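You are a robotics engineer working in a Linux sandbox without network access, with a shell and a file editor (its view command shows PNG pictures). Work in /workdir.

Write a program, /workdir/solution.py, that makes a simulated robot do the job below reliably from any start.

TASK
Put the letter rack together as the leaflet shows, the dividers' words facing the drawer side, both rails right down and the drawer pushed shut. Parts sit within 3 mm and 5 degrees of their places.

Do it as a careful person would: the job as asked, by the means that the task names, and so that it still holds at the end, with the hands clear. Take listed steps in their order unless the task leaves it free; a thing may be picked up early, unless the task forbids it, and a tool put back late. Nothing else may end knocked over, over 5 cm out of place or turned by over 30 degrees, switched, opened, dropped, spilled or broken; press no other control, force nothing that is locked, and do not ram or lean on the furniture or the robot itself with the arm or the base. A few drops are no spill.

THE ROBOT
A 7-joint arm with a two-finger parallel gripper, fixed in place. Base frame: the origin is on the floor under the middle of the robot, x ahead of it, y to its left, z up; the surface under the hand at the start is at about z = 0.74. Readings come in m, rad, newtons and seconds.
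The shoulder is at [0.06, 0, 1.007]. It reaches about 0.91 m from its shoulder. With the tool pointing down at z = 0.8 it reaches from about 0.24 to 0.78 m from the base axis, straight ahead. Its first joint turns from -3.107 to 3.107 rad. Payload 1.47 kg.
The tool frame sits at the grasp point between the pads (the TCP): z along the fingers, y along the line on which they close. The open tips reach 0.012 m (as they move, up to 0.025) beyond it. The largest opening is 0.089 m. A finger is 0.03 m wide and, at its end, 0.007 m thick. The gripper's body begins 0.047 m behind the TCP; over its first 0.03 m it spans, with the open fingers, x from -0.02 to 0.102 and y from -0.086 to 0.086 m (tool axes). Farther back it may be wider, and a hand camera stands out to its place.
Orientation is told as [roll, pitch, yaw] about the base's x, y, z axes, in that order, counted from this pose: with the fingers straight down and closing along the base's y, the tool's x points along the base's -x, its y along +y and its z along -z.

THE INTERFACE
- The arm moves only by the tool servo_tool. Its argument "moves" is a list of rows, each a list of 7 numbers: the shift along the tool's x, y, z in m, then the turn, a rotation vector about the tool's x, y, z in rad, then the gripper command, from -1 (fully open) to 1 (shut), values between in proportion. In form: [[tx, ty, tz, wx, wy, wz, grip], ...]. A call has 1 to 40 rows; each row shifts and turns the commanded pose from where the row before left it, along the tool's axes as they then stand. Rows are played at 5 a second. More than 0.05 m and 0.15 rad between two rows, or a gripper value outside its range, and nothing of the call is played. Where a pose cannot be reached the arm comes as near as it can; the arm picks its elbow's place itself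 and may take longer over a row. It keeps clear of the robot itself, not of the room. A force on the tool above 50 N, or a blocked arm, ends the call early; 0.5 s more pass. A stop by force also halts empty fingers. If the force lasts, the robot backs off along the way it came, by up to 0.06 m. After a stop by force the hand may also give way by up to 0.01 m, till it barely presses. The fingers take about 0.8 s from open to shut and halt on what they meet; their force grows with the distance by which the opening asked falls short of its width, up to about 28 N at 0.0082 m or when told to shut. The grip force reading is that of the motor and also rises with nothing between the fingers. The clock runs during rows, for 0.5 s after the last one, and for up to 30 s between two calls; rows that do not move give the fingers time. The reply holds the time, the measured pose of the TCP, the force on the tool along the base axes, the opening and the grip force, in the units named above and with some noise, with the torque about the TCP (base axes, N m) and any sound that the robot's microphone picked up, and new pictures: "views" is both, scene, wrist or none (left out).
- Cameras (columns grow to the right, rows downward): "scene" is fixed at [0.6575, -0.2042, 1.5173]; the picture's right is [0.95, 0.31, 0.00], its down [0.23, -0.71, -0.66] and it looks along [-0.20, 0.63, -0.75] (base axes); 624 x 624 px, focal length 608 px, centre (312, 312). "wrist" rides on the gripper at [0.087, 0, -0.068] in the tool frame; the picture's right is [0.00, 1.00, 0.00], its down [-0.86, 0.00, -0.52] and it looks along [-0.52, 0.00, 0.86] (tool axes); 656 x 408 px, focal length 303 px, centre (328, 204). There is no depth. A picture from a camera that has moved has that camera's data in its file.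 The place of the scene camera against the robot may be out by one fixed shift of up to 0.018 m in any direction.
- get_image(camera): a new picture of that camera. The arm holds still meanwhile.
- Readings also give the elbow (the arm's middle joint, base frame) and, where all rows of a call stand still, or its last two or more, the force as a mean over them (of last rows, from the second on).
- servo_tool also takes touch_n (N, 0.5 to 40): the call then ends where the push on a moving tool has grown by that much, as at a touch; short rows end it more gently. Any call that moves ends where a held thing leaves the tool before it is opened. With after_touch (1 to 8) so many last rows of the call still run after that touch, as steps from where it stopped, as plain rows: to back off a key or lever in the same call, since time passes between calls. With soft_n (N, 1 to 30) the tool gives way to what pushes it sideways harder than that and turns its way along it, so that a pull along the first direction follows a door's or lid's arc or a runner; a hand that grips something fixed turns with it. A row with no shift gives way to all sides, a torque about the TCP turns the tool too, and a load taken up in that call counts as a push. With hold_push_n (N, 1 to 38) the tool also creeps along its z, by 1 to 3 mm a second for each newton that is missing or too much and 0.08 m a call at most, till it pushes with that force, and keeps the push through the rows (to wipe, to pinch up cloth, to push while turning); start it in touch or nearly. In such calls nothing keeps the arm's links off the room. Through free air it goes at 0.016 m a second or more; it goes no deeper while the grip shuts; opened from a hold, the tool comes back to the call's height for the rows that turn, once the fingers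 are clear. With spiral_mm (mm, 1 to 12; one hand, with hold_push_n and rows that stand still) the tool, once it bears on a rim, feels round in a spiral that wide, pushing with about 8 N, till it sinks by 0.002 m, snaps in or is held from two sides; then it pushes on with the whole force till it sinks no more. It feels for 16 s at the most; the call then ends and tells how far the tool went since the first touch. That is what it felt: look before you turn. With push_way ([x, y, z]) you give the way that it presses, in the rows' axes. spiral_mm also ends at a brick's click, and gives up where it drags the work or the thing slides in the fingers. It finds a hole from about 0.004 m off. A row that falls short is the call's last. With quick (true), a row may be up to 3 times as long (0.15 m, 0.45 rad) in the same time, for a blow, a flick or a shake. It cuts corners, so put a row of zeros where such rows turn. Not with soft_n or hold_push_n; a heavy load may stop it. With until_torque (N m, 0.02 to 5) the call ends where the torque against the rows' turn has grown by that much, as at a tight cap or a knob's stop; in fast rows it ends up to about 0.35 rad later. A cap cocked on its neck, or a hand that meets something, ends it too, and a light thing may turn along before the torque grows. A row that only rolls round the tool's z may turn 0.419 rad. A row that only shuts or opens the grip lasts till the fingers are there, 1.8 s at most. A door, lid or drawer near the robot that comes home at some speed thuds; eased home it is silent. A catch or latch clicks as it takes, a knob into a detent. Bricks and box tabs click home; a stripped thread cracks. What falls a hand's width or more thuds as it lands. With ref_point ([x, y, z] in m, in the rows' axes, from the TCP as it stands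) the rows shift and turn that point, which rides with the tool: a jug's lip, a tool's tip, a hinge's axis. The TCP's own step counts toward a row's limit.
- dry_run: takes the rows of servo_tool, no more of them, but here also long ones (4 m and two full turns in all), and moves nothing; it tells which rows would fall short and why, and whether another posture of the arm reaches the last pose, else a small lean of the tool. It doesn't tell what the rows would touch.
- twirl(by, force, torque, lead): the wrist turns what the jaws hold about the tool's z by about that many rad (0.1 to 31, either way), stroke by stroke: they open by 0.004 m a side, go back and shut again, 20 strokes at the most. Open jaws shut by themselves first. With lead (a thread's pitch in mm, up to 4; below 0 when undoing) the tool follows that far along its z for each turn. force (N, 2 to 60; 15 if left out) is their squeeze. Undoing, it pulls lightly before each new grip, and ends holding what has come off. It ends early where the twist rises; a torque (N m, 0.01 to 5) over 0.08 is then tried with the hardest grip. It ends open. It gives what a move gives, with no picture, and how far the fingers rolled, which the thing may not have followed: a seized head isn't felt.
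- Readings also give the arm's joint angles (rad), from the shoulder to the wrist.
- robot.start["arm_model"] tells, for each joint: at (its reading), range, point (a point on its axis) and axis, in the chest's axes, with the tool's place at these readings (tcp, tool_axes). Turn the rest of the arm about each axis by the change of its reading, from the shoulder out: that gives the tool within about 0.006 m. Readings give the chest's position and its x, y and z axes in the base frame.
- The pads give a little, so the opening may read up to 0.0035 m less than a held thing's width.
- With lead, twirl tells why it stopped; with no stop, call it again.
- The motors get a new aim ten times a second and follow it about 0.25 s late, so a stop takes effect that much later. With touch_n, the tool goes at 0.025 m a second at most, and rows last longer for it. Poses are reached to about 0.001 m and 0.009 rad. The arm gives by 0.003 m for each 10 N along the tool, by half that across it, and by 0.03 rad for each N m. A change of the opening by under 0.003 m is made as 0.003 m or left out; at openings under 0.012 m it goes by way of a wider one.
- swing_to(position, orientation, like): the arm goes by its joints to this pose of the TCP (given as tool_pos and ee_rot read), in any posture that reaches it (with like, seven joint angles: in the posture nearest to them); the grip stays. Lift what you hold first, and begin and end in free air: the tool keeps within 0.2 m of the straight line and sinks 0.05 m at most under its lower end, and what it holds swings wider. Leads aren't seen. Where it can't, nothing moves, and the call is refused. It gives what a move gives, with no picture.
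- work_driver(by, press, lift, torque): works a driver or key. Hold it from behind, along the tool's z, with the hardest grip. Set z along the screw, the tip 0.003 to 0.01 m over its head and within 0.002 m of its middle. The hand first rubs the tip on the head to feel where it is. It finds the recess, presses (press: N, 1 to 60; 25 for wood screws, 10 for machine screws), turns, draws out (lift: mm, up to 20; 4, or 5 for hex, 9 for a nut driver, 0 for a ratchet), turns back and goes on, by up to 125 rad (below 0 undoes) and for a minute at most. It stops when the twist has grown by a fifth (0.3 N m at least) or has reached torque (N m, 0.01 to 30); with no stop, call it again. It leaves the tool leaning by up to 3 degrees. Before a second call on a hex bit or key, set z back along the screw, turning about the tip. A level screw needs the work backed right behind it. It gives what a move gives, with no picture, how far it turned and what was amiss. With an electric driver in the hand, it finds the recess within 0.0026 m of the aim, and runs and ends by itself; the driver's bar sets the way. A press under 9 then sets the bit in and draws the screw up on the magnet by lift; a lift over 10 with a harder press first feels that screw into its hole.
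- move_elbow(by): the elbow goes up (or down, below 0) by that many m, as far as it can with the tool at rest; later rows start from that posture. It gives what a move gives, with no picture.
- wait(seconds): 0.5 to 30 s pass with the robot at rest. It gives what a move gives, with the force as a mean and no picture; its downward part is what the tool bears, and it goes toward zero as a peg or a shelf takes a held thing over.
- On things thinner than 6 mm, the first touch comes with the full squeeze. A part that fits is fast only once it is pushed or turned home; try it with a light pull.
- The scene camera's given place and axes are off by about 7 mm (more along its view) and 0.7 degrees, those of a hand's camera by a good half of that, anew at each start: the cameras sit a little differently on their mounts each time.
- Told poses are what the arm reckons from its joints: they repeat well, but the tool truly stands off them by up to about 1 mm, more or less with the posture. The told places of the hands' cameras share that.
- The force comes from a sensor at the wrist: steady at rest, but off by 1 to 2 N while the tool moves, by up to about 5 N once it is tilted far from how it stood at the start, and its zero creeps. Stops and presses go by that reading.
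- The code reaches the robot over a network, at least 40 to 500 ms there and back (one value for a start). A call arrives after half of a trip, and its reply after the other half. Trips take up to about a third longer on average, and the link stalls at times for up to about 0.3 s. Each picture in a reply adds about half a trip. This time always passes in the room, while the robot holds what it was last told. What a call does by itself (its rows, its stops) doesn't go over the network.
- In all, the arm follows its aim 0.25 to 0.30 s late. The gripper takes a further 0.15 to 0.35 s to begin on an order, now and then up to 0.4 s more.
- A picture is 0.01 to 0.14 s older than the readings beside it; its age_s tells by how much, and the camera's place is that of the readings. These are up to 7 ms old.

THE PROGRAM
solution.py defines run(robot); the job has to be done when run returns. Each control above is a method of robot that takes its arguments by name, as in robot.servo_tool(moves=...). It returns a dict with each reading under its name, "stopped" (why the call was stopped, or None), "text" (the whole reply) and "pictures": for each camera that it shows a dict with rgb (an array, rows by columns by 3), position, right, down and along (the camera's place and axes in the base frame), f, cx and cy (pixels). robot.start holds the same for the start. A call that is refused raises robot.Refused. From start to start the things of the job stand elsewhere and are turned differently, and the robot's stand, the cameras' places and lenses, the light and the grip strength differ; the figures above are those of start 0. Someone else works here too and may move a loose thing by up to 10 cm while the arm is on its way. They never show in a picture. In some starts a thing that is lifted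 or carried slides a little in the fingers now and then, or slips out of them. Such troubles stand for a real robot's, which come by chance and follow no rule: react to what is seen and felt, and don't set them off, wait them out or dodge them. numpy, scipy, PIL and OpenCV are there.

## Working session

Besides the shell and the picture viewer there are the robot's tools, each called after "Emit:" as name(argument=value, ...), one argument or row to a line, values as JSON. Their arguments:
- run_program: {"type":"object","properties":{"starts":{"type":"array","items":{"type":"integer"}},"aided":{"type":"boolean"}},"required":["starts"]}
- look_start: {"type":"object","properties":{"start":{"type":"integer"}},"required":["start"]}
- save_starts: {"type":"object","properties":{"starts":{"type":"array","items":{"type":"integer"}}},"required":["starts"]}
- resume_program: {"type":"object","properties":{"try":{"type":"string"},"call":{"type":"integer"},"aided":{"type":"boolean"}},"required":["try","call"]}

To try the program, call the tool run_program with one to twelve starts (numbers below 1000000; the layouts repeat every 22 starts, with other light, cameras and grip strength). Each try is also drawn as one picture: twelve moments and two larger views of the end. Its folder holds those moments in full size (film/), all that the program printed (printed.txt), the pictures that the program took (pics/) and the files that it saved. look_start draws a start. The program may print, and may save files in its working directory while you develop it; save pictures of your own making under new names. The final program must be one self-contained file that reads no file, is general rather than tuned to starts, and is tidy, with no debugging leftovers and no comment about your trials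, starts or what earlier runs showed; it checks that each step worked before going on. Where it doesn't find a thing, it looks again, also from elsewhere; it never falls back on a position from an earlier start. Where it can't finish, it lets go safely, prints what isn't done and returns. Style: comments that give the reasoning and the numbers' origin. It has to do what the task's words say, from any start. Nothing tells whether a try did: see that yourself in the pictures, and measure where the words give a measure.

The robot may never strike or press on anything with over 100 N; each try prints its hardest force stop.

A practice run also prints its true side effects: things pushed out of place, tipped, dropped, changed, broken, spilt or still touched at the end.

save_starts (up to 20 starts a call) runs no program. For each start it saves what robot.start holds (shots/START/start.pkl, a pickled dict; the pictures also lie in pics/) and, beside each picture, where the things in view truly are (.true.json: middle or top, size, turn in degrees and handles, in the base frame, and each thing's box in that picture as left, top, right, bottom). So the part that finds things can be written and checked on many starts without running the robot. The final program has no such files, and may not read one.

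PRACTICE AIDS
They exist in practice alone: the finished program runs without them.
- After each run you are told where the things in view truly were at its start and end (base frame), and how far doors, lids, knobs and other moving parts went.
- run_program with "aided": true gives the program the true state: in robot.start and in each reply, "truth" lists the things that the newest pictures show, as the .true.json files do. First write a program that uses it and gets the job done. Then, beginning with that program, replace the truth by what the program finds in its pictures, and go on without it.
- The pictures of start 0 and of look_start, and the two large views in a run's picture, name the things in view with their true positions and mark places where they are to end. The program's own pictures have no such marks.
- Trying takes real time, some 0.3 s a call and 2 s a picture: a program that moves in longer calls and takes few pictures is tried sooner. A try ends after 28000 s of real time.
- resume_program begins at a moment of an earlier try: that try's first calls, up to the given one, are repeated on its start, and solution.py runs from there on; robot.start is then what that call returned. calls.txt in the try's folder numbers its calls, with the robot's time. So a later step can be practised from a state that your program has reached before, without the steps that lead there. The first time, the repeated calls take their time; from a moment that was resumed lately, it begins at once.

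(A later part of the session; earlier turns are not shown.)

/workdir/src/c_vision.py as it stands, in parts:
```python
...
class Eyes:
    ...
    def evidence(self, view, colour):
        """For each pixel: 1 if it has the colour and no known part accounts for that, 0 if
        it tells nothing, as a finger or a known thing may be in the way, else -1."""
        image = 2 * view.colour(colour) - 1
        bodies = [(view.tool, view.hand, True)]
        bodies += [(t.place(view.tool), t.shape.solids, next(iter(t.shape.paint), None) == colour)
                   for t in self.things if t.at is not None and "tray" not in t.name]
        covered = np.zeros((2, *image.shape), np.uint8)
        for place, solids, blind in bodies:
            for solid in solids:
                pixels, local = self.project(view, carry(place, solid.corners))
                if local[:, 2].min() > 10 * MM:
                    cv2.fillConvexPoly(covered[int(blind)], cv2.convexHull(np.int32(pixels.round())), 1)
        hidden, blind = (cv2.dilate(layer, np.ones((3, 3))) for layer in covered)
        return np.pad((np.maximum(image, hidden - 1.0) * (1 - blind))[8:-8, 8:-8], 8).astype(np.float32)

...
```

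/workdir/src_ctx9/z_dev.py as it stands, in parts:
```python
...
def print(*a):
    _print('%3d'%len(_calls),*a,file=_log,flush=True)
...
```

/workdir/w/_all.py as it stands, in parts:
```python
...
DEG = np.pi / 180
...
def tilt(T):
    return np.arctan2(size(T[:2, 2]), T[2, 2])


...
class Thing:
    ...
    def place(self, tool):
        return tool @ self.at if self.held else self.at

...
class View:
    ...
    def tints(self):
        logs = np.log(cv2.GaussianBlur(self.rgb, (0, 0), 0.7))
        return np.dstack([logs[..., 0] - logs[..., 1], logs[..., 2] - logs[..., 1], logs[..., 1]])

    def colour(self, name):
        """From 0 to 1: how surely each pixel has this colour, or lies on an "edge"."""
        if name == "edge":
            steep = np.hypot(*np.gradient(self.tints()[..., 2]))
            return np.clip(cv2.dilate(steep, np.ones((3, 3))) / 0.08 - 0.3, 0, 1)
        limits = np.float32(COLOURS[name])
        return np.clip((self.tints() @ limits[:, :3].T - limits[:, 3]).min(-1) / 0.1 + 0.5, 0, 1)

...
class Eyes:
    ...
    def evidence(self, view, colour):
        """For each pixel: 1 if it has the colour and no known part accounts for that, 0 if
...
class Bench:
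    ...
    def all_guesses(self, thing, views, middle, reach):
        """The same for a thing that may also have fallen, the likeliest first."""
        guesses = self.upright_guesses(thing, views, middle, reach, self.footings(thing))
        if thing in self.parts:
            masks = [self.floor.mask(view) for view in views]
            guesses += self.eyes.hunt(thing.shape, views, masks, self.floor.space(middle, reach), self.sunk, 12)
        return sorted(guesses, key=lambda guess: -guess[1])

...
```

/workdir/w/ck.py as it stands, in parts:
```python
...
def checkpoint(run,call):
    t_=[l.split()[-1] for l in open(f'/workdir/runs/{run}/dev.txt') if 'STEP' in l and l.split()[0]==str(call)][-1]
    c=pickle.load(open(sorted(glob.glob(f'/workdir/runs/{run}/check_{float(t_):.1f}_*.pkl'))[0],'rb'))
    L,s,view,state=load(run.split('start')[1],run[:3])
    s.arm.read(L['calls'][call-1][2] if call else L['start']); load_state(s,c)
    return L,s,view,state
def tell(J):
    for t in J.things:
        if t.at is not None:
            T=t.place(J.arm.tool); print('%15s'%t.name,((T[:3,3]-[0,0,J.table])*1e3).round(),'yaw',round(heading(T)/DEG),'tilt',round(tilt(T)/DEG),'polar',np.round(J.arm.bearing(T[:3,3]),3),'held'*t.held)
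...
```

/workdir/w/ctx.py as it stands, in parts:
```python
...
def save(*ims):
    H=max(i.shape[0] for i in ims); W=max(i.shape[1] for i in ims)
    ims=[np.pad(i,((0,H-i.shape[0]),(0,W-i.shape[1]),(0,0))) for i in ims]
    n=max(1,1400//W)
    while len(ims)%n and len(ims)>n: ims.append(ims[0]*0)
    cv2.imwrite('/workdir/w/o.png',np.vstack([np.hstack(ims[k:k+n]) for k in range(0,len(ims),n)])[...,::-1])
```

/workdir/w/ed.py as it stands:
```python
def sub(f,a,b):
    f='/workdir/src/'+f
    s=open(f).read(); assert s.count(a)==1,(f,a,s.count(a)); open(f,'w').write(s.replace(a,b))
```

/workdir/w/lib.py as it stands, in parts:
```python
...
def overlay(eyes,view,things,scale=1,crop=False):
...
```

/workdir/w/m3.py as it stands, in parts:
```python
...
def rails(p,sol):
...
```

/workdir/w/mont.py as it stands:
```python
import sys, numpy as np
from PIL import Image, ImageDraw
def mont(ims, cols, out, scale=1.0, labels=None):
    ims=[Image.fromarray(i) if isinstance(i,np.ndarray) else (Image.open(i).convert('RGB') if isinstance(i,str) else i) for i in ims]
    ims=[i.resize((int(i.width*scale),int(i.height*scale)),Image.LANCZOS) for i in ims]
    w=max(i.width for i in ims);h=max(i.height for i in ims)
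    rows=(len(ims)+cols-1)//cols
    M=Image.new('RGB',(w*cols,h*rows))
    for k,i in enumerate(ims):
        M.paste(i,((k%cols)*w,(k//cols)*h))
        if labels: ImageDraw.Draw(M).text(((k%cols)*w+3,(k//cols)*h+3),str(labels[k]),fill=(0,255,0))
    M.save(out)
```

```bash
cd /workdir && cat runs/030_start107/dev.txt | cut -c1-200 | head -150; cat w/ctx.py w/ck.py; cat w/cases.txt
```

```text
  0 resumed /workdir/runs/028_start107/check_531.8_6762.pkl 531.8 [-0.074  0.209  0.301  0.     0.    -0.057]
  0 STEP find second rail t 531.8
 10   confirm second rail: [0.6  0.58 0.57 0.43] 0.75 0.81
 10   found second rail [  -3.384    6.934 -143.535] 24.536934417567878 122.23472466391048
 10 STEP review t 552.6
 21     measure base 0.88 (1: 0.88) [-0.114 -0.177 -0.116 -0.079 -0.153 -0.031]
 21     measure second rail 0.88 (1: 0.88) [ 0.22   0.834 -0.923 -0.409  0.643  0.699]
 21     measure drawer 0.85 (1: 0.85) [-0.922  0.225  0.013 -0.001 -0.028  0.236]
 21     measure pen cup 0.91 (1: 0.91) [0.23  0.008 0.045 0.007 0.003 0.026]
 21     measure fittings tray 0.68 (1: 0.68) [-0.217 -0.243  0.279 -0.027 -0.016  0.173]
 21 STEP fetch second rail t 584.4
 21   pull 1: (-10+17j) cost 137 gone 20
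 21   pull 2: (-104+60j) cost 56 gone 240
 21   pull 3: (-85+85j) cost 50 gone 340
 27   pin True -0.7922769317864065
 29     pulled None [ 8.5 -3.2  2.1] [-90.5  91.5   0.2]
 34   confirm base: [0.48 0.14 0.1  0.1 ] 0.55 0.88
 34   against the guess [ 2.362 -1.59  -0.365 -0.09   0.157 -0.488]
 34 STEP review t 631.3
 45     measure base 0.83 (1: 0.83) [ 0.406  0.595 -0.078  0.097 -0.093  0.154]
 45     measure second rail 0.82 (1: 0.82) [ 0.22   0.063  0.983  1.355 -0.95  -0.338]
 45     measure drawer 0.88 (1: 0.88) [ 0.543 -0.022  0.025  0.    -0.011  0.179]
 45     measure pen cup 0.94 (1: 0.94) [-0.106  0.019  0.11   0.007  0.012  0.447]
 45     measure fittings tray 0.68 (1: 0.68) [ 0.218  0.267  0.337 -0.014  0.005  0.021]
 45 STEP bring_base t 655.8
 45   pull 1: (71-71j) cost 2 gone 100
 51   pin True -0.05369201154903358
 53     pulled None [-5.8  4.7  3.2] [ 78.1 -74.7   1. ]
 58   confirm base: [0.3  0.18 0.15 0.09] 0.36 0.83
 58   against the guess [ 4.648  1.44   0.371 -0.11  -0.101  1.013]
 58 STEP fetch second rail t 697.9
 58   pull 1: (-155-41j) cost 64 gone 160
 58   pull 2: (-155+41j) cost 54 gone 240
 58   pull 3: (-71+71j) cost 53 gone 300
 64   pin True -0.6329643724524159
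 66     pulled None [ 7.6 -4.9  4.1] [-73.9  76.9   0. ]
 71   confirm base: [0.3  0.22 0.14 0.11] 0.35 0.86
 71   against the guess [ 2.347 -1.82   0.082 -0.016  0.185 -0.249]
 71 STEP review t 737.1
 82     measure base 0.84 (1: 0.84) [ 0.486  0.439 -0.012  0.011 -0.025  0.082]
 82     measure second rail 0.76 (1: 0.76) [ 0.329  0.505 -0.076  0.226 -0.303 -0.045]
 82     measure drawer 0.77 (1: 0.77) [ 1.102 -0.3   -0.067 -0.003 -0.01  -0.363]
 82     measure pen cup 0.92 (1: 0.92) [-2.047  0.34   0.001  0.011 -0.001 -0.625]
 82     measure fittings tray 0.67 (1: 0.67) [ 0.298  0.244  0.248 -0.006 -0.015 -0.079]
 82 STEP bring_base t 762.1
 82   pull 1: (71-71j) cost 2 gone 100
 88   pin True -0.26543880480800475
 90     pulled None [-4.7  5.4  3.1] [ 78.2 -75.6   0.9]
 95   confirm base: [0.57 0.32 0.17 0.09] 0.70 0.81
 95   against the guess [ 5.975  2.025 -0.306  0.015  0.1    1.05 ]
 95 STEP fetch second rail t 804.5
 95   pull 1: (-155-41j) cost 64 gone 160
 95   pull 2: (-135+36j) cost 54 gone 220
 95   pull 3: (-121+70j) cost 49 gone 360
101   pin True -0.10536372381886316
103     pulled None [ 9.5 -2.8  2.1] [-126.    74.4    0.2]
108   confirm base: [0.59 0.35 0.12 0.12] 0.69 0.85
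108   against the guess [ 1.698 -7.603  0.291  0.07  -0.078  2.182]
108 STEP review t 847.6
119     measure base 0.84 (1: 0.84) [ 0.155  0.268  0.076 -0.026  0.002  0.012]
119     measure second rail 0.81 (1: 0.81) [-0.186 -0.382 -0.444  0.257  0.443  0.167]
119     measure drawer 0.76 (1: 0.76) [ 0.927  0.145 -0.019 -0.005  0.005  0.239]
119     measure pen cup 0.92 (1: 0.92) [ 2.276 -0.557  0.129  0.014  0.013  0.208]
119     measure fittings tray 0.69 (1: 0.69) [-0.569 -0.124  0.185  0.01  -0.003  0.026]
119 STEP bring_base t 872.9
119   pull 1: (26-97j) cost 2 gone 100
125   pin True -0.5058332841387791
127     pulled None [ 0.8 10.3  2.4] [  33.  -102.5   -0.1]
132     measure base 0.85 (3: 0.36) [-0.93   2.514  0.856 -0.024 -0.004 -2.067]
132   confirm base: [0.45 0.19 0.12 0.07] 0.53 0.85
132   against the guess [ 0.994 -0.925 -0.409  0.02  -0.121  2.031]
132 STEP fetch second rail t 915.1
132   pull 1: (-100+0j) cost 47 gone 100
132   pull 2: (-99+99j) cost 47 gone 240
138   pin True -0.3853050370969946
140     pulled None [ 8.  -5.1  4.6] [-104.   103.9    0.2]
145     measure base 0.85 (3: 0.34) [-0.745  3.535  0.481 -0.108  0.087 -2.288]
145   confirm base: [0.41 0.17 0.12 0.11] 0.48 0.85
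145   against the guess [ 4.193 -4.359  0.891 -0.121 -0.039  1.297]
145 STEP review t 958.5
156     measure base 0.86 (1: 0.86) [-0.45   0.577  0.066  0.01   0.137  0.078]
156     measure second rail 0.77 (1: 0.77) [-0.445  0.537  0.229 -0.489  0.146  0.209]
156     measure drawer 0.84 (1: 0.84) [-0.847  0.647 -0.175 -0.004  0.    -0.595]
156     measure pen cup 0.93 (1: 0.93) [2.336 0.319 0.331 0.04  0.018 0.548]
156     measure fittings tray 0.69 (1: 0.69) [ 0.621 -0.561  0.106 -0.004  0.002 -0.06 ]
156 STEP fetch second rail t 984.0
156   push out [-70.   0.   0.] 23.257417248482625 [0.416 0.685 0.792 0.    0.    0.   ]
163   pushed [-79.518  -0.662  -5.921] None [-0.03  0.26  0.06]
163   LOSE second rail  [567.768 258.892  25.98 ]
163 Mishap: the hand could not get at the second rail
165 STEP find second rail t 1011.0
176     measure second rail 0.57 (39: 0.57) [ 0.605 -0.239  1.421 -0.023  1.302  0.154]
176   confirm second rail: [0.22 0.22 0.22 0.19] 0.39 0.57
176   found second rail [-134.845   58.515   83.699] 109.679122070241 86.94961667189376
176 STEP review t 1037.8
187     measure base 0.84 (1: 0.84) [-0.143  0.286 -0.132  0.017 -0.058 -0.059]
187     measure second rail 0.58 (39: 0.35) [12.24   0.042  1.186  2.133  3.356  1.361]
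187     measure drawer 0.84 (1: 0.84) [-0.719 -0.119 -0.022 -0.01  -0.015  0.51 ]
187     measure pen cup 0.93 (1: 0.93) [ 0.085 -0.223  0.292  0.033  0.016  0.145]
187     measure fittings tray 0.63 (1: 0.63) [-0.728  0.088  0.019  0.001 -0.024  0.069]
187 STEP fetch second rail t 1071.7
187   set up: stage 0 width 6 [58.335 -0.    38.509] [ 0.666  0.515  0.925  0.354  0.51  -0.542]
191     measure second rail 0.26 (39: 0.08) [ 2.785  8.772  0.258 -0.457 -2.271 -0.209]
191   LOSE second rail  [434.407 308.378 124.43 ]
191 Mishap: the second rail is not where it was
193 STEP find second rail t 1092.3
203     measure second rail 0.46 (39: 0.46) [-0.318  0.351 -0.917  0.291  0.423 -0.362]
203   confirm second rail: [0.22 0.21 0.2  0.19] 0.47 0.46
222     measure second rail 0.59 (39: 0.59) [ 0.026  0.015 -0.001 -0.002 -0.016 -0.001]
222   confirm second rail: [0.09 0.09 0.09 0.08] 0.16 0.59
232     measure second rail 0.49 (39: 0.34) [-5.287 -7.026  0.892 -0.018  0.118 -0.502]
232   confirm second rail: [0.13 0.11 0.1  0.1 ] 0.26 0.49
232 Mishap: the second rail is not to be seen
234 STEP find second rail t 1235.7
244   confirm second rail: [0.35 0.26 0.2  0.2 ] 0.47 0.74
244   found second rail [-41.729  61.84  -93.284] 31.146200565673077 9.492422635346024
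244 STEP review t 1259.0
255     measure base 0.83 (1: 0.83) [ 0.25  -0.117 -0.019 -0.004 -0.007  0.007]
255     measure second rail 0.66 (20: 0.53) [ 8.812  1.049 -1.455  2.843  3.254  0.425]
255     measure drawer 0.86 (1: 0.86) [-0.138 -0.258  0.045 -0.011 -0.017 -0.015]
255     measure pen cup 0.93 (1: 0.93) [-1.085  0.058  0.304  0.03   0.017  0.007]
255     measure fittings tray 0.61 (1: 0.61) [ 0.348  0.29  -0.033  0.03  -0.001  0.044]
255 STEP fetch second rail t 1290.8
255   room 0.1 [ 0.898  0.477  0.818 -0.319 -0.167 -0.779]
260     measure second rail 0.58 (39: 0.35) [-2.067 -7.634  0.343 -0.339 -0.424 -0.202]
263     measure second rail 0.69 (14: 0.69) [ 0.776  1.124  2.569 -0.166 -1.632  0.753]
264   LOSE second rail  [400.764 365.661  33.607]
264 Mishap: the fingers met something at the second rail
267 STEP find second rail t 1324.8
278     measure second rail 0.45 (39: 0.45) [-0.087  0.491 -0.826  1.043 -0.9   -0.366]
278   confirm second rail: [0.19 0.19 0.19 0.18] 0.42 0.46
296     measure second rail 0.61 (39: 0.61) [-1.815 -0.033  0.46   0.122  0.552 -0.009]
296   confirm second rail: [0.16 0.16 0.15 0.14] 0.26 0.61
306     measure second rail 0.53 (39: 0.53) [ 1.249  0.052  0.289  0.013 -0.043  0.013]
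306   confirm second rail: [0.14 0.14 0.13 0.13] 0.27 0.54
306 Mishap: the second rail is not to be seen
309 Not done: not seen in place: second rail, drawer, pen cup
309 real 972 cpu 158 sim 1473 unfinished
from lib import *
np.set_printoptions(linewidth=200,suppress=True,precision=3)
def load(start,run=None):
    d=sorted(glob.glob(f'/workdir/runs/{run or "*"}_start{start}'))[-1]
    L=pickle.load(open(d+'/log.pkl','rb'))
    class R: start=L['start']
    if 'arm_model' not in R.start or 'scene' not in (R.start.get('pictures') or {}):
        st=pickle.load(open('/workdir/shots/0/start.pkl','rb')); R.start={**st,**R.start,'pictures':st['pictures']}
    J=Job(R); J.wood=L['wood']; J.eyes.lens=L.get('lens',J.eyes.lens)
    def view(c):
        r=L['calls'][c-1][2]; v=View(r['pictures']['wrist'],toolpose(r),r['opening']).balance(L['wood']); v.call=c; return v
    def state(c,k=0,when='before'):
        f=[f for f in L['fits'] if f['call']==c][k]
        J.eyes.mount=f['mount'].copy()
        J.seats.clear()
        for t in J.things: t.at,t.held=f[when][t.name]
        J.seats.update({t:f['seats'][t.name] for t in J.things if t.name in f.get('seats',{})})
        J.table=J.base.at[2,3] if J.base.at is not None else TABLE
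        return f
    return L,J,view,state
def save(*ims):
    H=max(i.shape[0] for i in ims); W=max(i.shape[1] for i in ims)
    ims=[np.pad(i,((0,H-i.shape[0]),(0,W-i.shape[1]),(0,0))) for i in ims]
    n=max(1,1400//W)
    while len(ims)%n and len(ims)>n: ims.append(ims[0]*0)
    cv2.imwrite('/workdir/w/o.png',np.vstack([np.hstack(ims[k:k+n]) for k in range(0,len(ims),n)])[...,::-1])
from ctx import *
import os
exec(open('/workdir/w/state.py').read())
def checkpoint(run,call):
    t_=[l.split()[-1] for l in open(f'/workdir/runs/{run}/dev.txt') if 'STEP' in l and l.split()[0]==str(call)][-1]
    c=pickle.load(open(sorted(glob.glob(f'/workdir/runs/{run}/check_{float(t_):.1f}_*.pkl'))[0],'rb'))
    L,s,view,state=load(run.split('start')[1],run[:3])
    s.arm.read(L['calls'][call-1][2] if call else L['start']); load_state(s,c)
    return L,s,view,state
def tell(J):
    for t in J.things:
        if t.at is not None:
            T=t.place(J.arm.tool); print('%15s'%t.name,((T[:3,3]-[0,0,J.table])*1e3).round(),'yaw',round(heading(T)/DEG),'tilt',round(tilt(T)/DEG),'polar',np.round(J.arm.bearing(T[:3,3]),3),'held'*t.held)
def plan(J,extra=(),scale=2):
    im=np.dstack([J.floor.top*120]*3).astype(np.uint8); im=cv2.resize(im,None,fx=scale,fy=scale,interpolation=0)
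    def px(p): return np.int32(((p-J.floor.points[0,0])[...,1::-1]/PITCH+.5)*scale)
    for T,sh,col in [(t.at,t.shape,(255,255,255)) for t in J.standing()]+list(extra):
        cv2.polylines(im,[cv2.convexHull(px(carry(T,sh.bounds.corners)))],True,col)
    for r in (.22,.58,.72): cv2.circle(im,tuple(px(J.arm.shoulder)),int(r/PITCH*scale),(0,0,200))
    return np.ascontiguousarray(im[::-1,::-1])cat: w/cases.txt: No such file or directory
```

```bash
cd /workdir/w && cat > t40.py <<'E'
from ck import *
L,J,view,state=checkpoint('030_start107',21)
tell(J)
ims=[overlay(J.eyes,view(c),J.things) if False else view(c).raw.astype(np.uint8) for c in (5,8,10) if 'pictures' in L['calls'][c-1][2] and L['calls'][c-1][2]['pictures']]
print([ (k+1) for k,c in enumerate(L['calls'][:21]) if c[2].get('pictures')])
E
python t40.py; sed -n 1,60p lib.py; cat t15.py
```

```text
           base [530. 297.   1.] yaw -130 tilt 0 polar [0.563 0.556] 
   blue divider [587. 295.  31.] yaw -130 tilt 0 polar [0.51  0.604] 
  green divider [564. 314.  31.] yaw -130 tilt 0 polar [0.557 0.594] 
 yellow divider [541. 333.  31.] yaw -130 tilt 0 polar [0.606 0.585] 
    red divider [518. 352.  31.] yaw -130 tilt 0 polar [0.656 0.578] 
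     first rail [597. 377.  43.] yaw -40 tilt 0 polar [0.612 0.657] 
    second rail [648. 259.  26.] yaw -134 tilt 122 polar [0.415 0.642] 
         drawer [746. 151.   6.] yaw -44 tilt 0 polar [0.218 0.702] 
        pen cup [832. 241.   6.] yaw 0 tilt 0 polar [0.302 0.808] 
   divider tray [334. 557.   0.] yaw -41 tilt 0 polar [1.114 0.621] 
  fittings tray [740. 225.   1.] yaw 136 tilt 0 polar [0.32  0.716] 
[4, 7, 10, 15, 18, 21]
import sys,glob,time
src=''.join(open(f).read() for f in sorted(glob.glob('/workdir/src/[a-y]_*.py')))
exec(compile(src,'/workdir/w/_all.py','exec')); open('/workdir/w/_all.py','w').write(src)
import pickle
from mont import mont
DOWN=pose(np.diag([-1.,1,-1]))
def toolpose(r): return pose(Rotation.from_euler('xyz',r['ee_rot']).as_matrix(),r['tool_pos'])@DOWN
def tpose(t): return shift(*t['centre'][:2],t['foot_top_z'][0])@turn(z=t['yaw']*DEG)
def overlay(eyes,view,things,scale=1,crop=False):
    im=np.clip(view.rgb*[160,125,90],0,255).astype(np.uint8); im=cv2.resize(im,None,fx=scale,fy=scale,interpolation=cv2.INTER_CUBIC); allp=[]
    for t in things:
        idx,n,miss,c=eyes.match(view,t,list(set(things+eyes.things)),1.5)
        px=eyes.project(view,carry(t.place(view.tool),t.shape.points[idx]))[0]; allp+=list(px)
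        for p,m,k in zip(px,miss,c):
            col=(0,255,0) if abs(m)<.7 and k>.05 else ((255,0,0) if k>.05 else (255,0,255))
            cv2.circle(im,tuple(((p+.5)*scale-.5).round().astype(int)),int(scale>=3),col,-1)
    if crop and allp:
        lo=np.maximum((np.min(allp,0)-12)*scale,0).astype(int); hi=((np.max(allp,0)+12)*scale).astype(int); im=im[lo[1]:hi[1],lo[0]:hi[0]]
    return im
from ck import *
import lib,sys
cases=[('027',25,54,'drawer'),('027',25,81,'drawer'),('027',25,108,'drawer'),('027',26,37,'drawer'),('027',36,48,'drawer'),('027',33,80,'drawer'),('027',29,59,'drawer'),('027',23,47,'drawer'),('027',23,108,'pen cup'),('027',23,136,'pen cup'),('027',33,154,'pen cup'),('024',31,396,'pen cup'),('024',31,413,'pen cup'),('028',108,327,'pen cup')]
cases+=[('028',107,175,'second rail'),('028',107,202,'second rail'),('028',108,218,'first rail'),('024',26,270,'first rail'),('024',23,282,'first rail'),('024',23,316,'first rail'),('024',23,55,'blue divider'),('024',23,70,'green divider'),('024',26,127,'red divider'),('024',28,97,'green divider'),('024',28,297,'first rail'),('024',28,377,'second rail'),('024',30,154,'green divider'),('024',31,196,'first rail'),('024',27,71,'blue divider')]
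if os.path.exists('cases.txt'): cases+=[eval(l) for l in open('cases.txt')]
for run,st,c,name in cases:
    if sys.argv[1:] and not any(a in name or a==run for a in sys.argv[1:]): continue
    steps=[int(l.split()[0]) for l in open(f'/workdir/runs/{run}_start{st}/dev.txt') if 'STEP find' in l and int(l.split()[0])<c]
    L,J,view,state=checkpoint(f'{run}_start{st}',steps[-1])
    f=[f for f in L['fits'] if f['call']>=c and len(f['views'])==3][0]; views=[view(v) for v in f['views']]
    t=[t for t in J.things if t.name==name][0]; mid=t.last if t.last is not None else f['before'][name][0][:3,3]
    t.at=None; t0=time.time(); out=[]; lib.print=lambda *a:out.append(a[0])
    ok=J.confirm(t,views,J.all_guesses(t,views,mid,.2),ANYHOW)
    print(st,c,out[-1][9:],ok and (round(tilt(t.at)/DEG),round((t.at[2,3]-J.table)/MM)),'%.0fs'%(time.time()-t0),flush=True)
```

```bash
cd /workdir/w && cat > t40.py <<'E'
from ck import *
L,J,view,state=checkpoint('030_start107',21)
ims=[view(c).raw.astype(np.uint8) for c in (4,7,10,176)]
save(*ims)
E
python t40.py
```

```text
(no output)
```

View /workdir/w/o.png

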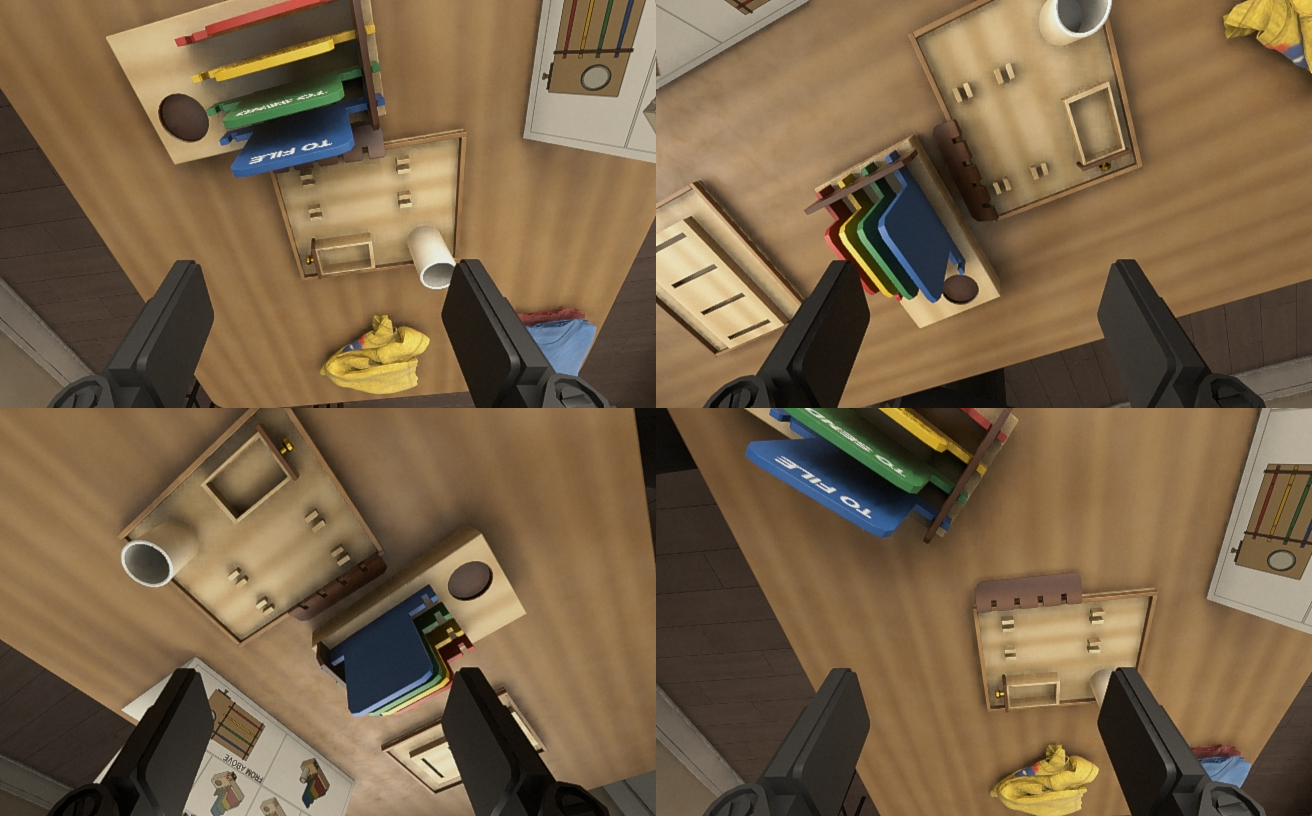

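```bash
cd /workdir/w && cat > t41.py <<'E'
from ck import *
L,J,view,state=checkpoint('030_start107',165)
f=[f for f in L['fits'] if f['call']>=176 and len(f['views'])==3][0]; print(f['views'])
views=[view(v) for v in f['views']]
ims=[]
for v in views:
    ims+= [v.raw.astype(np.uint8), np.dstack([(J.eyes.evidence(v,'brown')+1)*127]*3).astype(np.uint8)]
save(*ims)
t=J.rails[1]; t.at=None
g=J.all_guesses(t,views,t.last,.2)
for p,s in g[:30]: print(((p[:3,3]-[0,0,J.table])*1e3).round(), round(tilt(p)/DEG), round(s,2))
E
python t41.py
```

```text
[170, 173, 176]
[403. 273. 104.] 64 0.4
[381. 307. 123.] 116 0.4
[476. 318. 112.] 90 0.39
[431. 314. 112.] 90 0.39
[423. 319. 106.] 43 0.39
[404. 295. 138.] 137 0.39
[479. 319. 108.] 103 0.39
[435. 316.  98.] 77 0.39
[389. 272.  96.] 63 0.39
[370. 307. 116.] 117 0.39
[483. 346.  81.] 141 0.38
[456. 337.  46.] 39 0.38
[485. 291. 108.] 102 0.37
[462. 329.  99.] 78 0.37
[444. 338.  77.] 172 0.37
[447. 343.  32.] 8 0.37
[366. 268.  81.] 88 0.37
[361. 312.  83.] 92 0.37
[376. 268.  90.] 89 0.36
[369. 313.  92.] 91 0.36
[425. 396.  86.] 134 0.35
[455. 384.  54.] 46 0.35
[474. 346. 109.] 109 0.35
[478. 304.  94.] 71 0.35
[620. 278.   6.] 0 0.34
[620. 281.   0.] 0 0.33
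```

View /workdir/w/o.png

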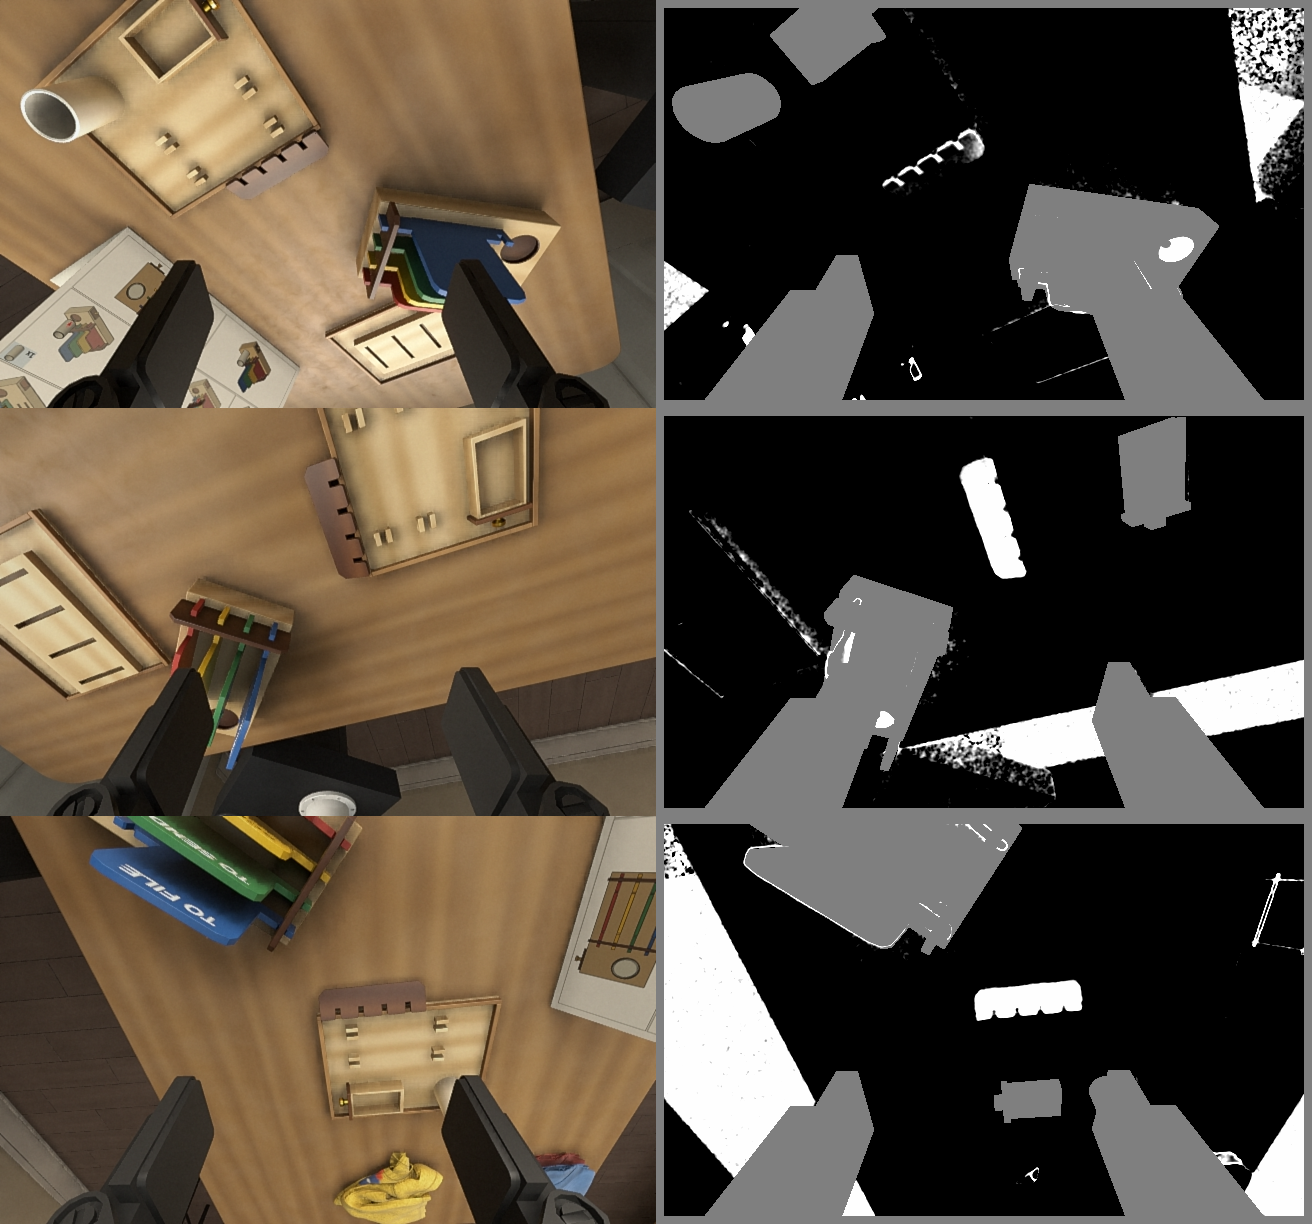

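```bash
cd /workdir && cp -r src src_ctx10 && cat src/b_shapes.py | sed -n 1,248p
```

```text
# ----------------------------------------------------------------------------
# The parts' shapes. Lengths here are in mm, measured by fitting these outlines
# to close pictures. Each origin is under the part's middle, with z up.
# ----------------------------------------------------------------------------

def box(xs, ys, zs):
    return Solid([(x, y, z) for x in xs for y in ys for z in zs])


def loop(corners):
    return list(zip(corners, corners[1:] + corners[:1]))


def oblong(xs, ys, z):
    return loop([(xs[0], ys[0], z), (xs[1], ys[0], z), (xs[1], ys[1], z), (xs[0], ys[1], z)])


def ring(x, y, z, radius):
    return loop([(x + radius * np.cos(a), y + radius * np.sin(a), z)
                 for a in np.arange(36) * 10 * DEG])


def block_edges(xs, ys, zs):
    posts = [((x, y, zs[0]), (x, y, zs[1])) for x in xs for y in ys]
    return oblong(xs, ys, zs[0]) + oblong(xs, ys, zs[1]) + posts


def mirrored(half):
    return half + [(-x, z) for x, z in half[::-1]]


def plate_edges(corners):
    """Dividers and rails are cut from 6 mm board, which stands in their x-z plane."""
    front, back = ([(x, y, z) for x, z in corners] for y in (-3, 3))
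    return loop(front) + loop(back) + list(zip(front, back))


def plate(corners):
    return Solid([(x, y, z) for x, z in corners for y in (-3, 3)])


def along(edges, spacing):
    """Points (m) along edges (mm), with each one's direction and its edge's number."""
    points, ways, numbers = [], [], []
    for number, (a, b) in enumerate(np.array(edges, float)):
        count = max(1, round(size(b - a) / spacing) - 1)
        points += [a + (b - a) * (k + 1) / (count + 1) for k in range(count)]
        ways += [(b - a) / size(b - a)] * count
        numbers += [number] * count
    return np.array(points) * MM, np.array(ways), np.array(numbers)


def edge_cue(edges):
    """Level edges to search for. A direction is kept doubled, as a line has no sense."""
    points, ways, _ = along(edges, 3)
    return "edge", points, (ways[:, 0] + 1j * ways[:, 1]) ** 2


def colour_cue(colour, lines, weight=1.0):
    """Level lines that should (weight above 0) or should not show a colour."""
    points = along(lines, 3)[0]
    return colour, points, np.full(len(points), weight)


def outline(half, y=0):
    return loop([(x, y, z) for x, z in mirrored(half)])


class Shape:
    def __init__(self, edges, solids, cues=(), span=2 * np.pi, paint=None, halo=(), spacing=1.5):
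        self.points, self.ways, self.numbers = along(edges, spacing)
        self.solids = solids
        self.cues = cues                      # what to search for while it stands upright
        self.span = span                      # the turn after which it looks the same
        # Dots that have a colour from whichever side they are seen, and dots round a board that have not.
        self.paint = {colour: along(lines, 9)[0] for colour, lines in (paint or {}).items()}
        self.halo = along(halo, 14)[0] if halo else None
        self.skin = np.vstack([solid.skin() for solid in solids])
        self.bounds = box(*np.column_stack([self.skin.min(0), self.skin.max(0)]) / MM)

    def say(self, index):
        """Weights for some edge points. Those of one edge err alike, so together they count as two at most."""
        numbers = self.numbers[index]
        return 2 / (2 + np.bincount(numbers, minlength=1)[numbers])

    def gap(self, points, limit):
        """The least distance of the points from the shape, if that is under limit."""
        points = points[self.bounds.gap(points) < limit]
        return min(solid.gap(points).min(initial=limit) for solid in self.solids)

    def apart(self, other, place, limit):
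        """The same for another shape that has a pose in this one's frame."""
        return other.gap(carry(inverse(place), self.skin), self.gap(carry(place, other.skin), limit))


BASE_X, BASE_Y, BASE_TOP = 120, 65, 42        # the drawer side is at -y
SLOT_X, SLOT_YS, TAB = -35, (45, 15, -15, -45), 12
RECESS_X, RECESS_Y, RECESS_R, RECESS_DEPTH = 85.6, 20, 25.6, 7
MOUTH_XS, MOUTH_ZS = (59.9, 111.5), (7.5, 30.5)
RAIL_XS, RAIL_TOP = (-105, 35), 40            # where the dividers' notches line up
DRAWER_FACE, DRAWER_BACK = -31, 49            # the drawer's box, from its front plate on
CUP_R, CUP_TOP = 24, 75
TRAY_X, TRAY_Y, TRAY_TOP, TRAY_FLOOR = 100, 120, 13.5, 6

# The leaflet's steps 2 to 5 go from the tallest divider, at the back, to the lowest.
DIVIDER_TOPS = {"blue": 134, "green": 114, "yellow": 94, "red": 74}


def base_shape():
    top = oblong((-BASE_X, BASE_X), (-BASE_Y, BASE_Y), BASE_TOP)
    marks = ring(RECESS_X, RECESS_Y, BASE_TOP, RECESS_R)
    for y in SLOT_YS:
        marks += oblong((SLOT_X - 40.5, SLOT_X + 40.5), (y - 3.35, y + 3.35), BASE_TOP)
    mouth = loop([(MOUTH_XS[i], -BASE_Y, MOUTH_ZS[k]) for i, k in ((0, 0), (1, 0), (1, 1), (0, 1))])
    extent = (-BASE_X, BASE_X), (-BASE_Y, BASE_Y), (0, BASE_TOP)
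    return Shape(block_edges(*extent) + marks + mouth, [box(*extent)],
                 [edge_cue(top + marks)], spacing=2.5)


def divider_shape(colour, top):
    crown = [(46, top - 12), (42.5, top - 3.5), (34, top)]
    notch = [(74.8, 40), (73.6, 38), (73.6, 26), (66.4, 26), (66.4, 38), (65.2, 40)]
    ear = [(82, TAB), (82, 40), *notch, (46, 40)]
    solids = [plate(mirrored([(46, TAB)] + crown)), box((-40, 40), (-3, 3), (0, TAB)),
              box((-82, 82), (-3, 3), (TAB, 26)), box((-66.4, 66.4), (-3, 3), (26, 40)),
              box((73.6, 82), (-3, 3), (26, 40)), box((-82, -73.6), (-3, 3), (26, 40))]
    cues = [colour_cue(colour, [((-x, 0, z), (x, 0, z))])
            for x, z in ((40, top - 2), (44, (top + 40) / 2), (80, 22))]
    cues += [colour_cue(colour, [((-40, y, top), (40, y, top)) for y in (-8, 8)], -0.5),
             colour_cue(colour, [((x, 0, top - 14), (1.3 * x, 0, top - 14)) for x in (-49, 49)], -2)]
    inside = [(37, 3), (37, 15), (80, 15), (80, 23), (62, 23), (62, 37), (43, 37), (43, top - 10), (34, top - 3)]
    return Shape(plate_edges(mirrored([(40, 0), (40, TAB)] + ear + crown)), solids, cues, np.pi,
                 {colour: outline(inside)}, outline([(46, -6), (88, 6), (88, 46), (52, 46), (52, top + 6)]))


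def rail_shape():
    half = []
    for x in (15, 45):
        half += [(x - 5.1, 0), (x - 3.6, 2), (x - 3.6, 14.4), (x + 3.6, 14.4), (x + 3.6, 2), (x + 5.1, 0)]
    crown = [(68, RAIL_TOP - 8), (60, RAIL_TOP)]
    teeth = (-68, -48.6), (-41.4, -18.6), (-11.4, 11.4), (18.6, 41.4), (48.6, 68)
    solids = [plate(mirrored([(68, 14.4)] + crown))] + [box(xs, (-3, 3), (0, 14.4)) for xs in teeth]
    cues = [colour_cue("brown", [((-x, 0, z), (x, 0, z))]) for x, z in ((60, 37), (66, 27), (66, 17))]
    cues += [colour_cue("brown", [((-60, y, RAIL_TOP), (60, y, RAIL_TOP)) for y in (-8, 8)], -0.5),
             colour_cue("brown", [((x, 0, 28), (1.2 * x, 0, 28)) for x in (-71, 71)], -2)]
    inside = [(9, 3), (22, 3), (38, 3), (51, 3), (66, 3), (66, 17), (66, 31), (59, 37)]
    return Shape(plate_edges(mirrored(half + [(68, 0)] + crown)), solids, cues, np.pi,
                 {"brown": outline(inside), "edge": outline([(68, 0)] + crown)}, outline([(74, -6), (74, RAIL_TOP + 6)]))


def drawer_shape():
    ys = DRAWER_FACE, DRAWER_BACK
    front = (-29, 29), (DRAWER_FACE - 5, DRAWER_FACE), (0, 26)
    inside = (-22, 22), (DRAWER_FACE + 3, DRAWER_BACK - 4.7), (3.7, 22)
    edges = block_edges((-25, 25), ys, (0, 22)) + block_edges(*front) + block_edges(*inside)
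    solids = [box(*front), box((-25, -22), ys, (0, 22)), box((22, 25), ys, (0, 22)),
              box((-25, 25), (inside[1][1], ys[1]), (0, 22)), box((-25, 25), (ys[0], inside[1][0]), (0, 22)),
              box((-25, 25), ys, (0, 3.7)), box((-7, 7), (-49, front[1][0]), (6, 20))]
    cues = [edge_cue(oblong((-23.5, 23.5), (ys[0], ys[1] - 2), 22)), edge_cue(oblong(*front[:2], 26)),
            colour_cue("brown", [((-28, DRAWER_FACE - 3, 22), (28, DRAWER_FACE - 3, 22))]),
            colour_cue("yellow", [((-3, -44, 14), (3, -44, 14))], 4)]
    paint = {"brown": outline([(27, 2), (27, 24)], DRAWER_FACE - 4), "yellow": [((-1, -46, 13), (1, -46, 13))],
             "edge": oblong((-24, 24), (ys[0], ys[1] - 1), 22)}
    return Shape(edges, solids, cues, paint=paint, halo=outline([(35, -6), (35, 32)], DRAWER_FACE - 3))


def cup_shape():
    rim, foot = ring(0, 0, CUP_TOP, CUP_R), ring(0, 0, 0, CUP_R)
    inner = ring(0, 0, CUP_TOP, CUP_R - 3)
    cues = [edge_cue(rim + inner), colour_cue("white", oblong((-10, 10), (-10, 10), 25))]
    flanks = [(a, b) for (a, _), (b, _) in zip(foot, rim)]

    def lengthwise(*ys):
        return [((0, y, 0), (0, y, CUP_TOP)) for y in ys]

    paint = {"white": lengthwise(-20, -7, 7, 20),
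             "edge": lengthwise(-CUP_R, CUP_R) + rim[::2] + foot[:9:2] + foot[-9::2]}
    return Shape(rim + inner + foot + flanks, [Solid([a for a, _ in rim[::2] + foot[::2]])], cues, 0,
                 paint, lengthwise(-CUP_R - 5, CUP_R + 5))


def tray_shape():
    xs, ys = np.array([-TRAY_X, TRAY_X]), np.array([-TRAY_Y, TRAY_Y])
    wall = np.array([5.5, -5.5])
    edges = block_edges(xs, ys, (0, TRAY_TOP)) + block_edges(xs + wall, ys + wall, (TRAY_FLOOR, TRAY_TOP))
    solids = [box(xs, ys, (0, TRAY_FLOOR))]
    solids += [box(pair, ys, (0, TRAY_TOP)) for pair in zip(xs, xs + wall)]
    solids += [box(xs, pair, (0, TRAY_TOP)) for pair in zip(ys, ys + wall)]
    cues = [edge_cue(oblong(xs + 0.7 * wall, ys + 0.7 * wall, 10)),
            colour_cue("pale", oblong(xs + 3 * wall, ys + 3 * wall, TRAY_FLOOR), 0.3),
            colour_cue("pale", oblong(xs - wall, ys - wall, TRAY_FLOOR), -0.3)]
    return Shape(edges, solids, cues, np.pi, spacing=5)


@cache
def hand_shape(opening_mm):
    """The gripper in the tool frame. The fingers swing, so the tips draw back as they open."""
    gap = opening_mm / 2
    tip = tip_length(opening_mm * MM) / MM
    # The wrist's housing stands 76 + 45 mm off the tool's axis, to any side.
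    wrist = [(x, y, z) for (x, y, _), _ in ring(0, 0, 0, 121)[::3] for z in (-290, -200)]
    solids = [Solid(wrist), box((-45, 45), (-50, 50), (-200, -130)),
              box((-30, 30), (-50, 50), (-130, -45)),            # body
              box((-53, -28), (-17, 17), (-120, -70)),           # plug
              box((30, 115), (-45, 45), (-100, -55))]            # camera and its bracket
    for side in (-1, 1):
        def slab(*corners):
            return Solid([(x, side * y, z) for x in (-15, 15) for y, z in corners])
        solids += [slab((gap, tip), (gap + 6.5, tip), (gap, tip - 16), (gap + 6.5, tip - 16)),
                   slab((gap, tip - 16), (gap + 14, tip - 16), (gap, tip - 48), (gap + 16, tip - 48)),
                   slab((gap, tip - 48), (gap + 16, tip - 48), (gap + 45, tip - 70), (gap + 45, -75), (gap, -75))]
    return Shape([], solids)


def tip_length(opening):
    """How far the tips reach beyond the TCP: 12 to 25 mm, on links 55 mm long."""
    return np.sqrt(0.055 ** 2 - (opening / 2 - 0.009) ** 2) - 0.030


class Thing:
    """A part or tray. Its pose is in the base frame, or in the tool's while it is held."""

    def __init__(self, name, shape):
        self.name, self.shape = name, shape
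        self.riders = {}                      # the parts that are in it, with their poses on it
        self.at = None                        # None while it has to be looked for ...
        self.last = None                      # ... round this point
        self.held = False

    @property
    def at(self):
        return self._at

    @at.setter
    def at(self, T):
        self._at = T
        for part, seat in self.riders.items():
            part.at = None if T is None else T @ seat

    def place(self, tool):
        return tool @ self.at if self.held else self.at

    def like(self, other):
        """Of the poses in which it looks the same, the one turned most like other."""
        span = self.shape.span or 1e-6
        return self.at @ turn(z=span * round(wrap(heading(other) - heading(self.at)) / span))
```

```bash
cd /workdir/w && cat > t42.py <<'E'
from ck import *
L,J,view,state=checkpoint('030_start107',165)
v=view(170); T=v.tints()
for name,(x,y) in dict(rail1=(262,185),rail2=(290,165),rail3=(310,148),rail4=(245,188),sheen=(330,290),sheen2=(330,380),wood=(450,100),tray=(200,110),base=(530,240),leaf=(40,300)).items():
    print(name,T[y-1:y+2,x-1:x+2].mean((0,1)).round(2), v.colour('wood')[y,x], v.colour('pale')[y,x])
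E
python t42.py
```

```text
rail1 [-0.12  0.28  0.18] 0.036682904 0.0
rail2 [-0.12  0.27  0.19] 0.15990269 0.0
rail3 [-0.08  0.25  0.14] 0.0611974 0.24065945
rail4 [-0.1   0.26  0.17] 0.10502201 0.075838745
sheen [-0.07  0.14  0.31] 0.964187 1.0
sheen2 [-0.11  0.21  0.41] 0.70194376 0.6139504
wood [-0.03  0.04  0.04] 1.0 0.32756302
tray [-0.12  0.1   0.52] 0.76262313 1.0
base [ 0.01  0.22 -0.59] 0.0 0.0
leaf [-0.08  0.22 -0.87] 0.2132253 0.4299547
```

```bash
cd /workdir/w && python - <<'E'
from ed import sub
sub('c_vision.py','''        it tells nothing, as a finger or a known thing may be in the way, else -1."""
        image = 2 * view.colour(colour) - 1
        bodies = [(view.tool, view.hand, True)]
        bodies += [(t.place(view.tool), t.shape.solids, next(iter(t.shape.paint), None) == colour)
''','''        it tells nothing, as a gleam, a finger or a known thing may be in the way, else -1."""
        image = np.maximum(2 * view.colour(colour), view.colour("white") * (colour != "edge")) - 1
        bodies = [(view.tool, view.hand, True)]
        bodies += [(t.place(view.tool), t.shape.solids, colour in ("edge", *list(t.shape.paint)[:1]))
''')
E
cat > cases.txt <<'E'
('030',107,176,'second rail')
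('030',107,244,'second rail')
('030',107,203,'second rail')
E
time python t15.py
```

```text
25 54  drawer: [0.66 0.64 0.4  0.36] 0.72 0.91 (38, 35) 11s
25 81  drawer: [0.66 0.64 0.6  0.57] 0.72 0.91 (38, 36) 10s
25 108  drawer: [0.67 0.37 0.34 0.32] 0.74 0.90 (38, 36) 10s
26 37  drawer: [0.5  0.48 0.07 0.07] 0.56 0.88 (11, 7) 9s
36 48  drawer: [0.44 0.38 0.37 0.36] 0.52 0.85 (10, 15) 11s
33 80  drawer: [0.39 0.38 0.38 0.36] 0.47 0.84 (0, 46) 11s
29 59  drawer: [0.51 0.5  0.42 0.4 ] 0.60 0.86 (0, 6) 10s
23 47  drawer: [0.52 0.45 0.41 0.31] 0.58 0.89 (0, 0) 8s
23 108  pen cup: [0.56 0.5  0.5  0.35] 0.57 0.97 (30, 13) 9s
23 136  pen cup: [0.55 0.31 0.2  0.15] 0.57 0.97 (29, 12) 7s
33 154  pen cup: [0.49 0.47 0.38 0.32] 0.58 0.83 (22, 14) 8s
31 396  pen cup: [0.4  0.24 0.22 0.2 ] 0.41 0.97 (23, 23) 10s
31 413  pen cup: [0.33 0.24 0.15 0.1 ] 0.35 0.96 (23, 22) 9s
108 327  pen cup: [0.78 0.75 0.19 0.15] 0.83 0.93 (88, 30) 7s
107 175  second rail: [0.6  0.58 0.57 0.53] 0.70 0.85 (122, 25) 12s
107 202  second rail: [0.6  0.57 0.54 0.47] 0.71 0.85 (122, 25) 13s
108 218  first rail: [0.57 0.49 0.44 0.37] 0.65 0.87 (0, 6) 13s
26 270  first rail: [0.45 0.45 0.28 0.16] 0.49 0.91 (90, 74) 8s
23 282  first rail: [0.32 0.31 0.31 0.29] 0.37 0.85 (34, 68) 13s
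23 316  first rail: [0.31 0.31 0.3  0.3 ] 0.37 0.83 (35, 68) 12s
23 55  blue divider: [0.78 0.77 0.63 0.58] 0.88 0.88 (118, 94) 14s
23 70  green divider: [0.39 0.38 0.38 0.33] 0.54 0.73 (10, 8) 12s
26 127  red divider: [0.89 0.86 0.84 0.8 ] 0.95 0.93 (84, 16) 12s
28 97  green divider: [0.94 0.7  0.22 0.21] 0.99 0.95 (99, 25) 14s
28 297  first rail: [0.56 0.47 0.44 0.42] 0.63 0.89 (8, 13) 12s
28 377  second rail: [0.52 0.51 0.48 0.46] 0.61 0.85 (1, 6) 9s
30 154  green divider: [0.88 0.87 0.81 0.81] 0.99 0.89 (115, 54) 13s
31 196  first rail: [0.74 0.69 0.65 0.64] 0.78 0.95 (0, 0) 12s
27 71  blue divider: [0.69 0.51 0.3  0.29] 0.85 0.81 (90, 3) 15s
107 176  second rail: [0.39 0.38 0.37 0.35] 0.44 0.89 (115, 19) 12s
107 244  second rail: [0.37 0.36 0.36 0.3 ] 0.44 0.85 (114, 19) 13s
107 203  second rail: [0.36 0.36 0.36 0.24] 0.42 0.85 (116, 19) 12s
real	6m1.363s
user	6m11.074s
sys	0m7.532s
```

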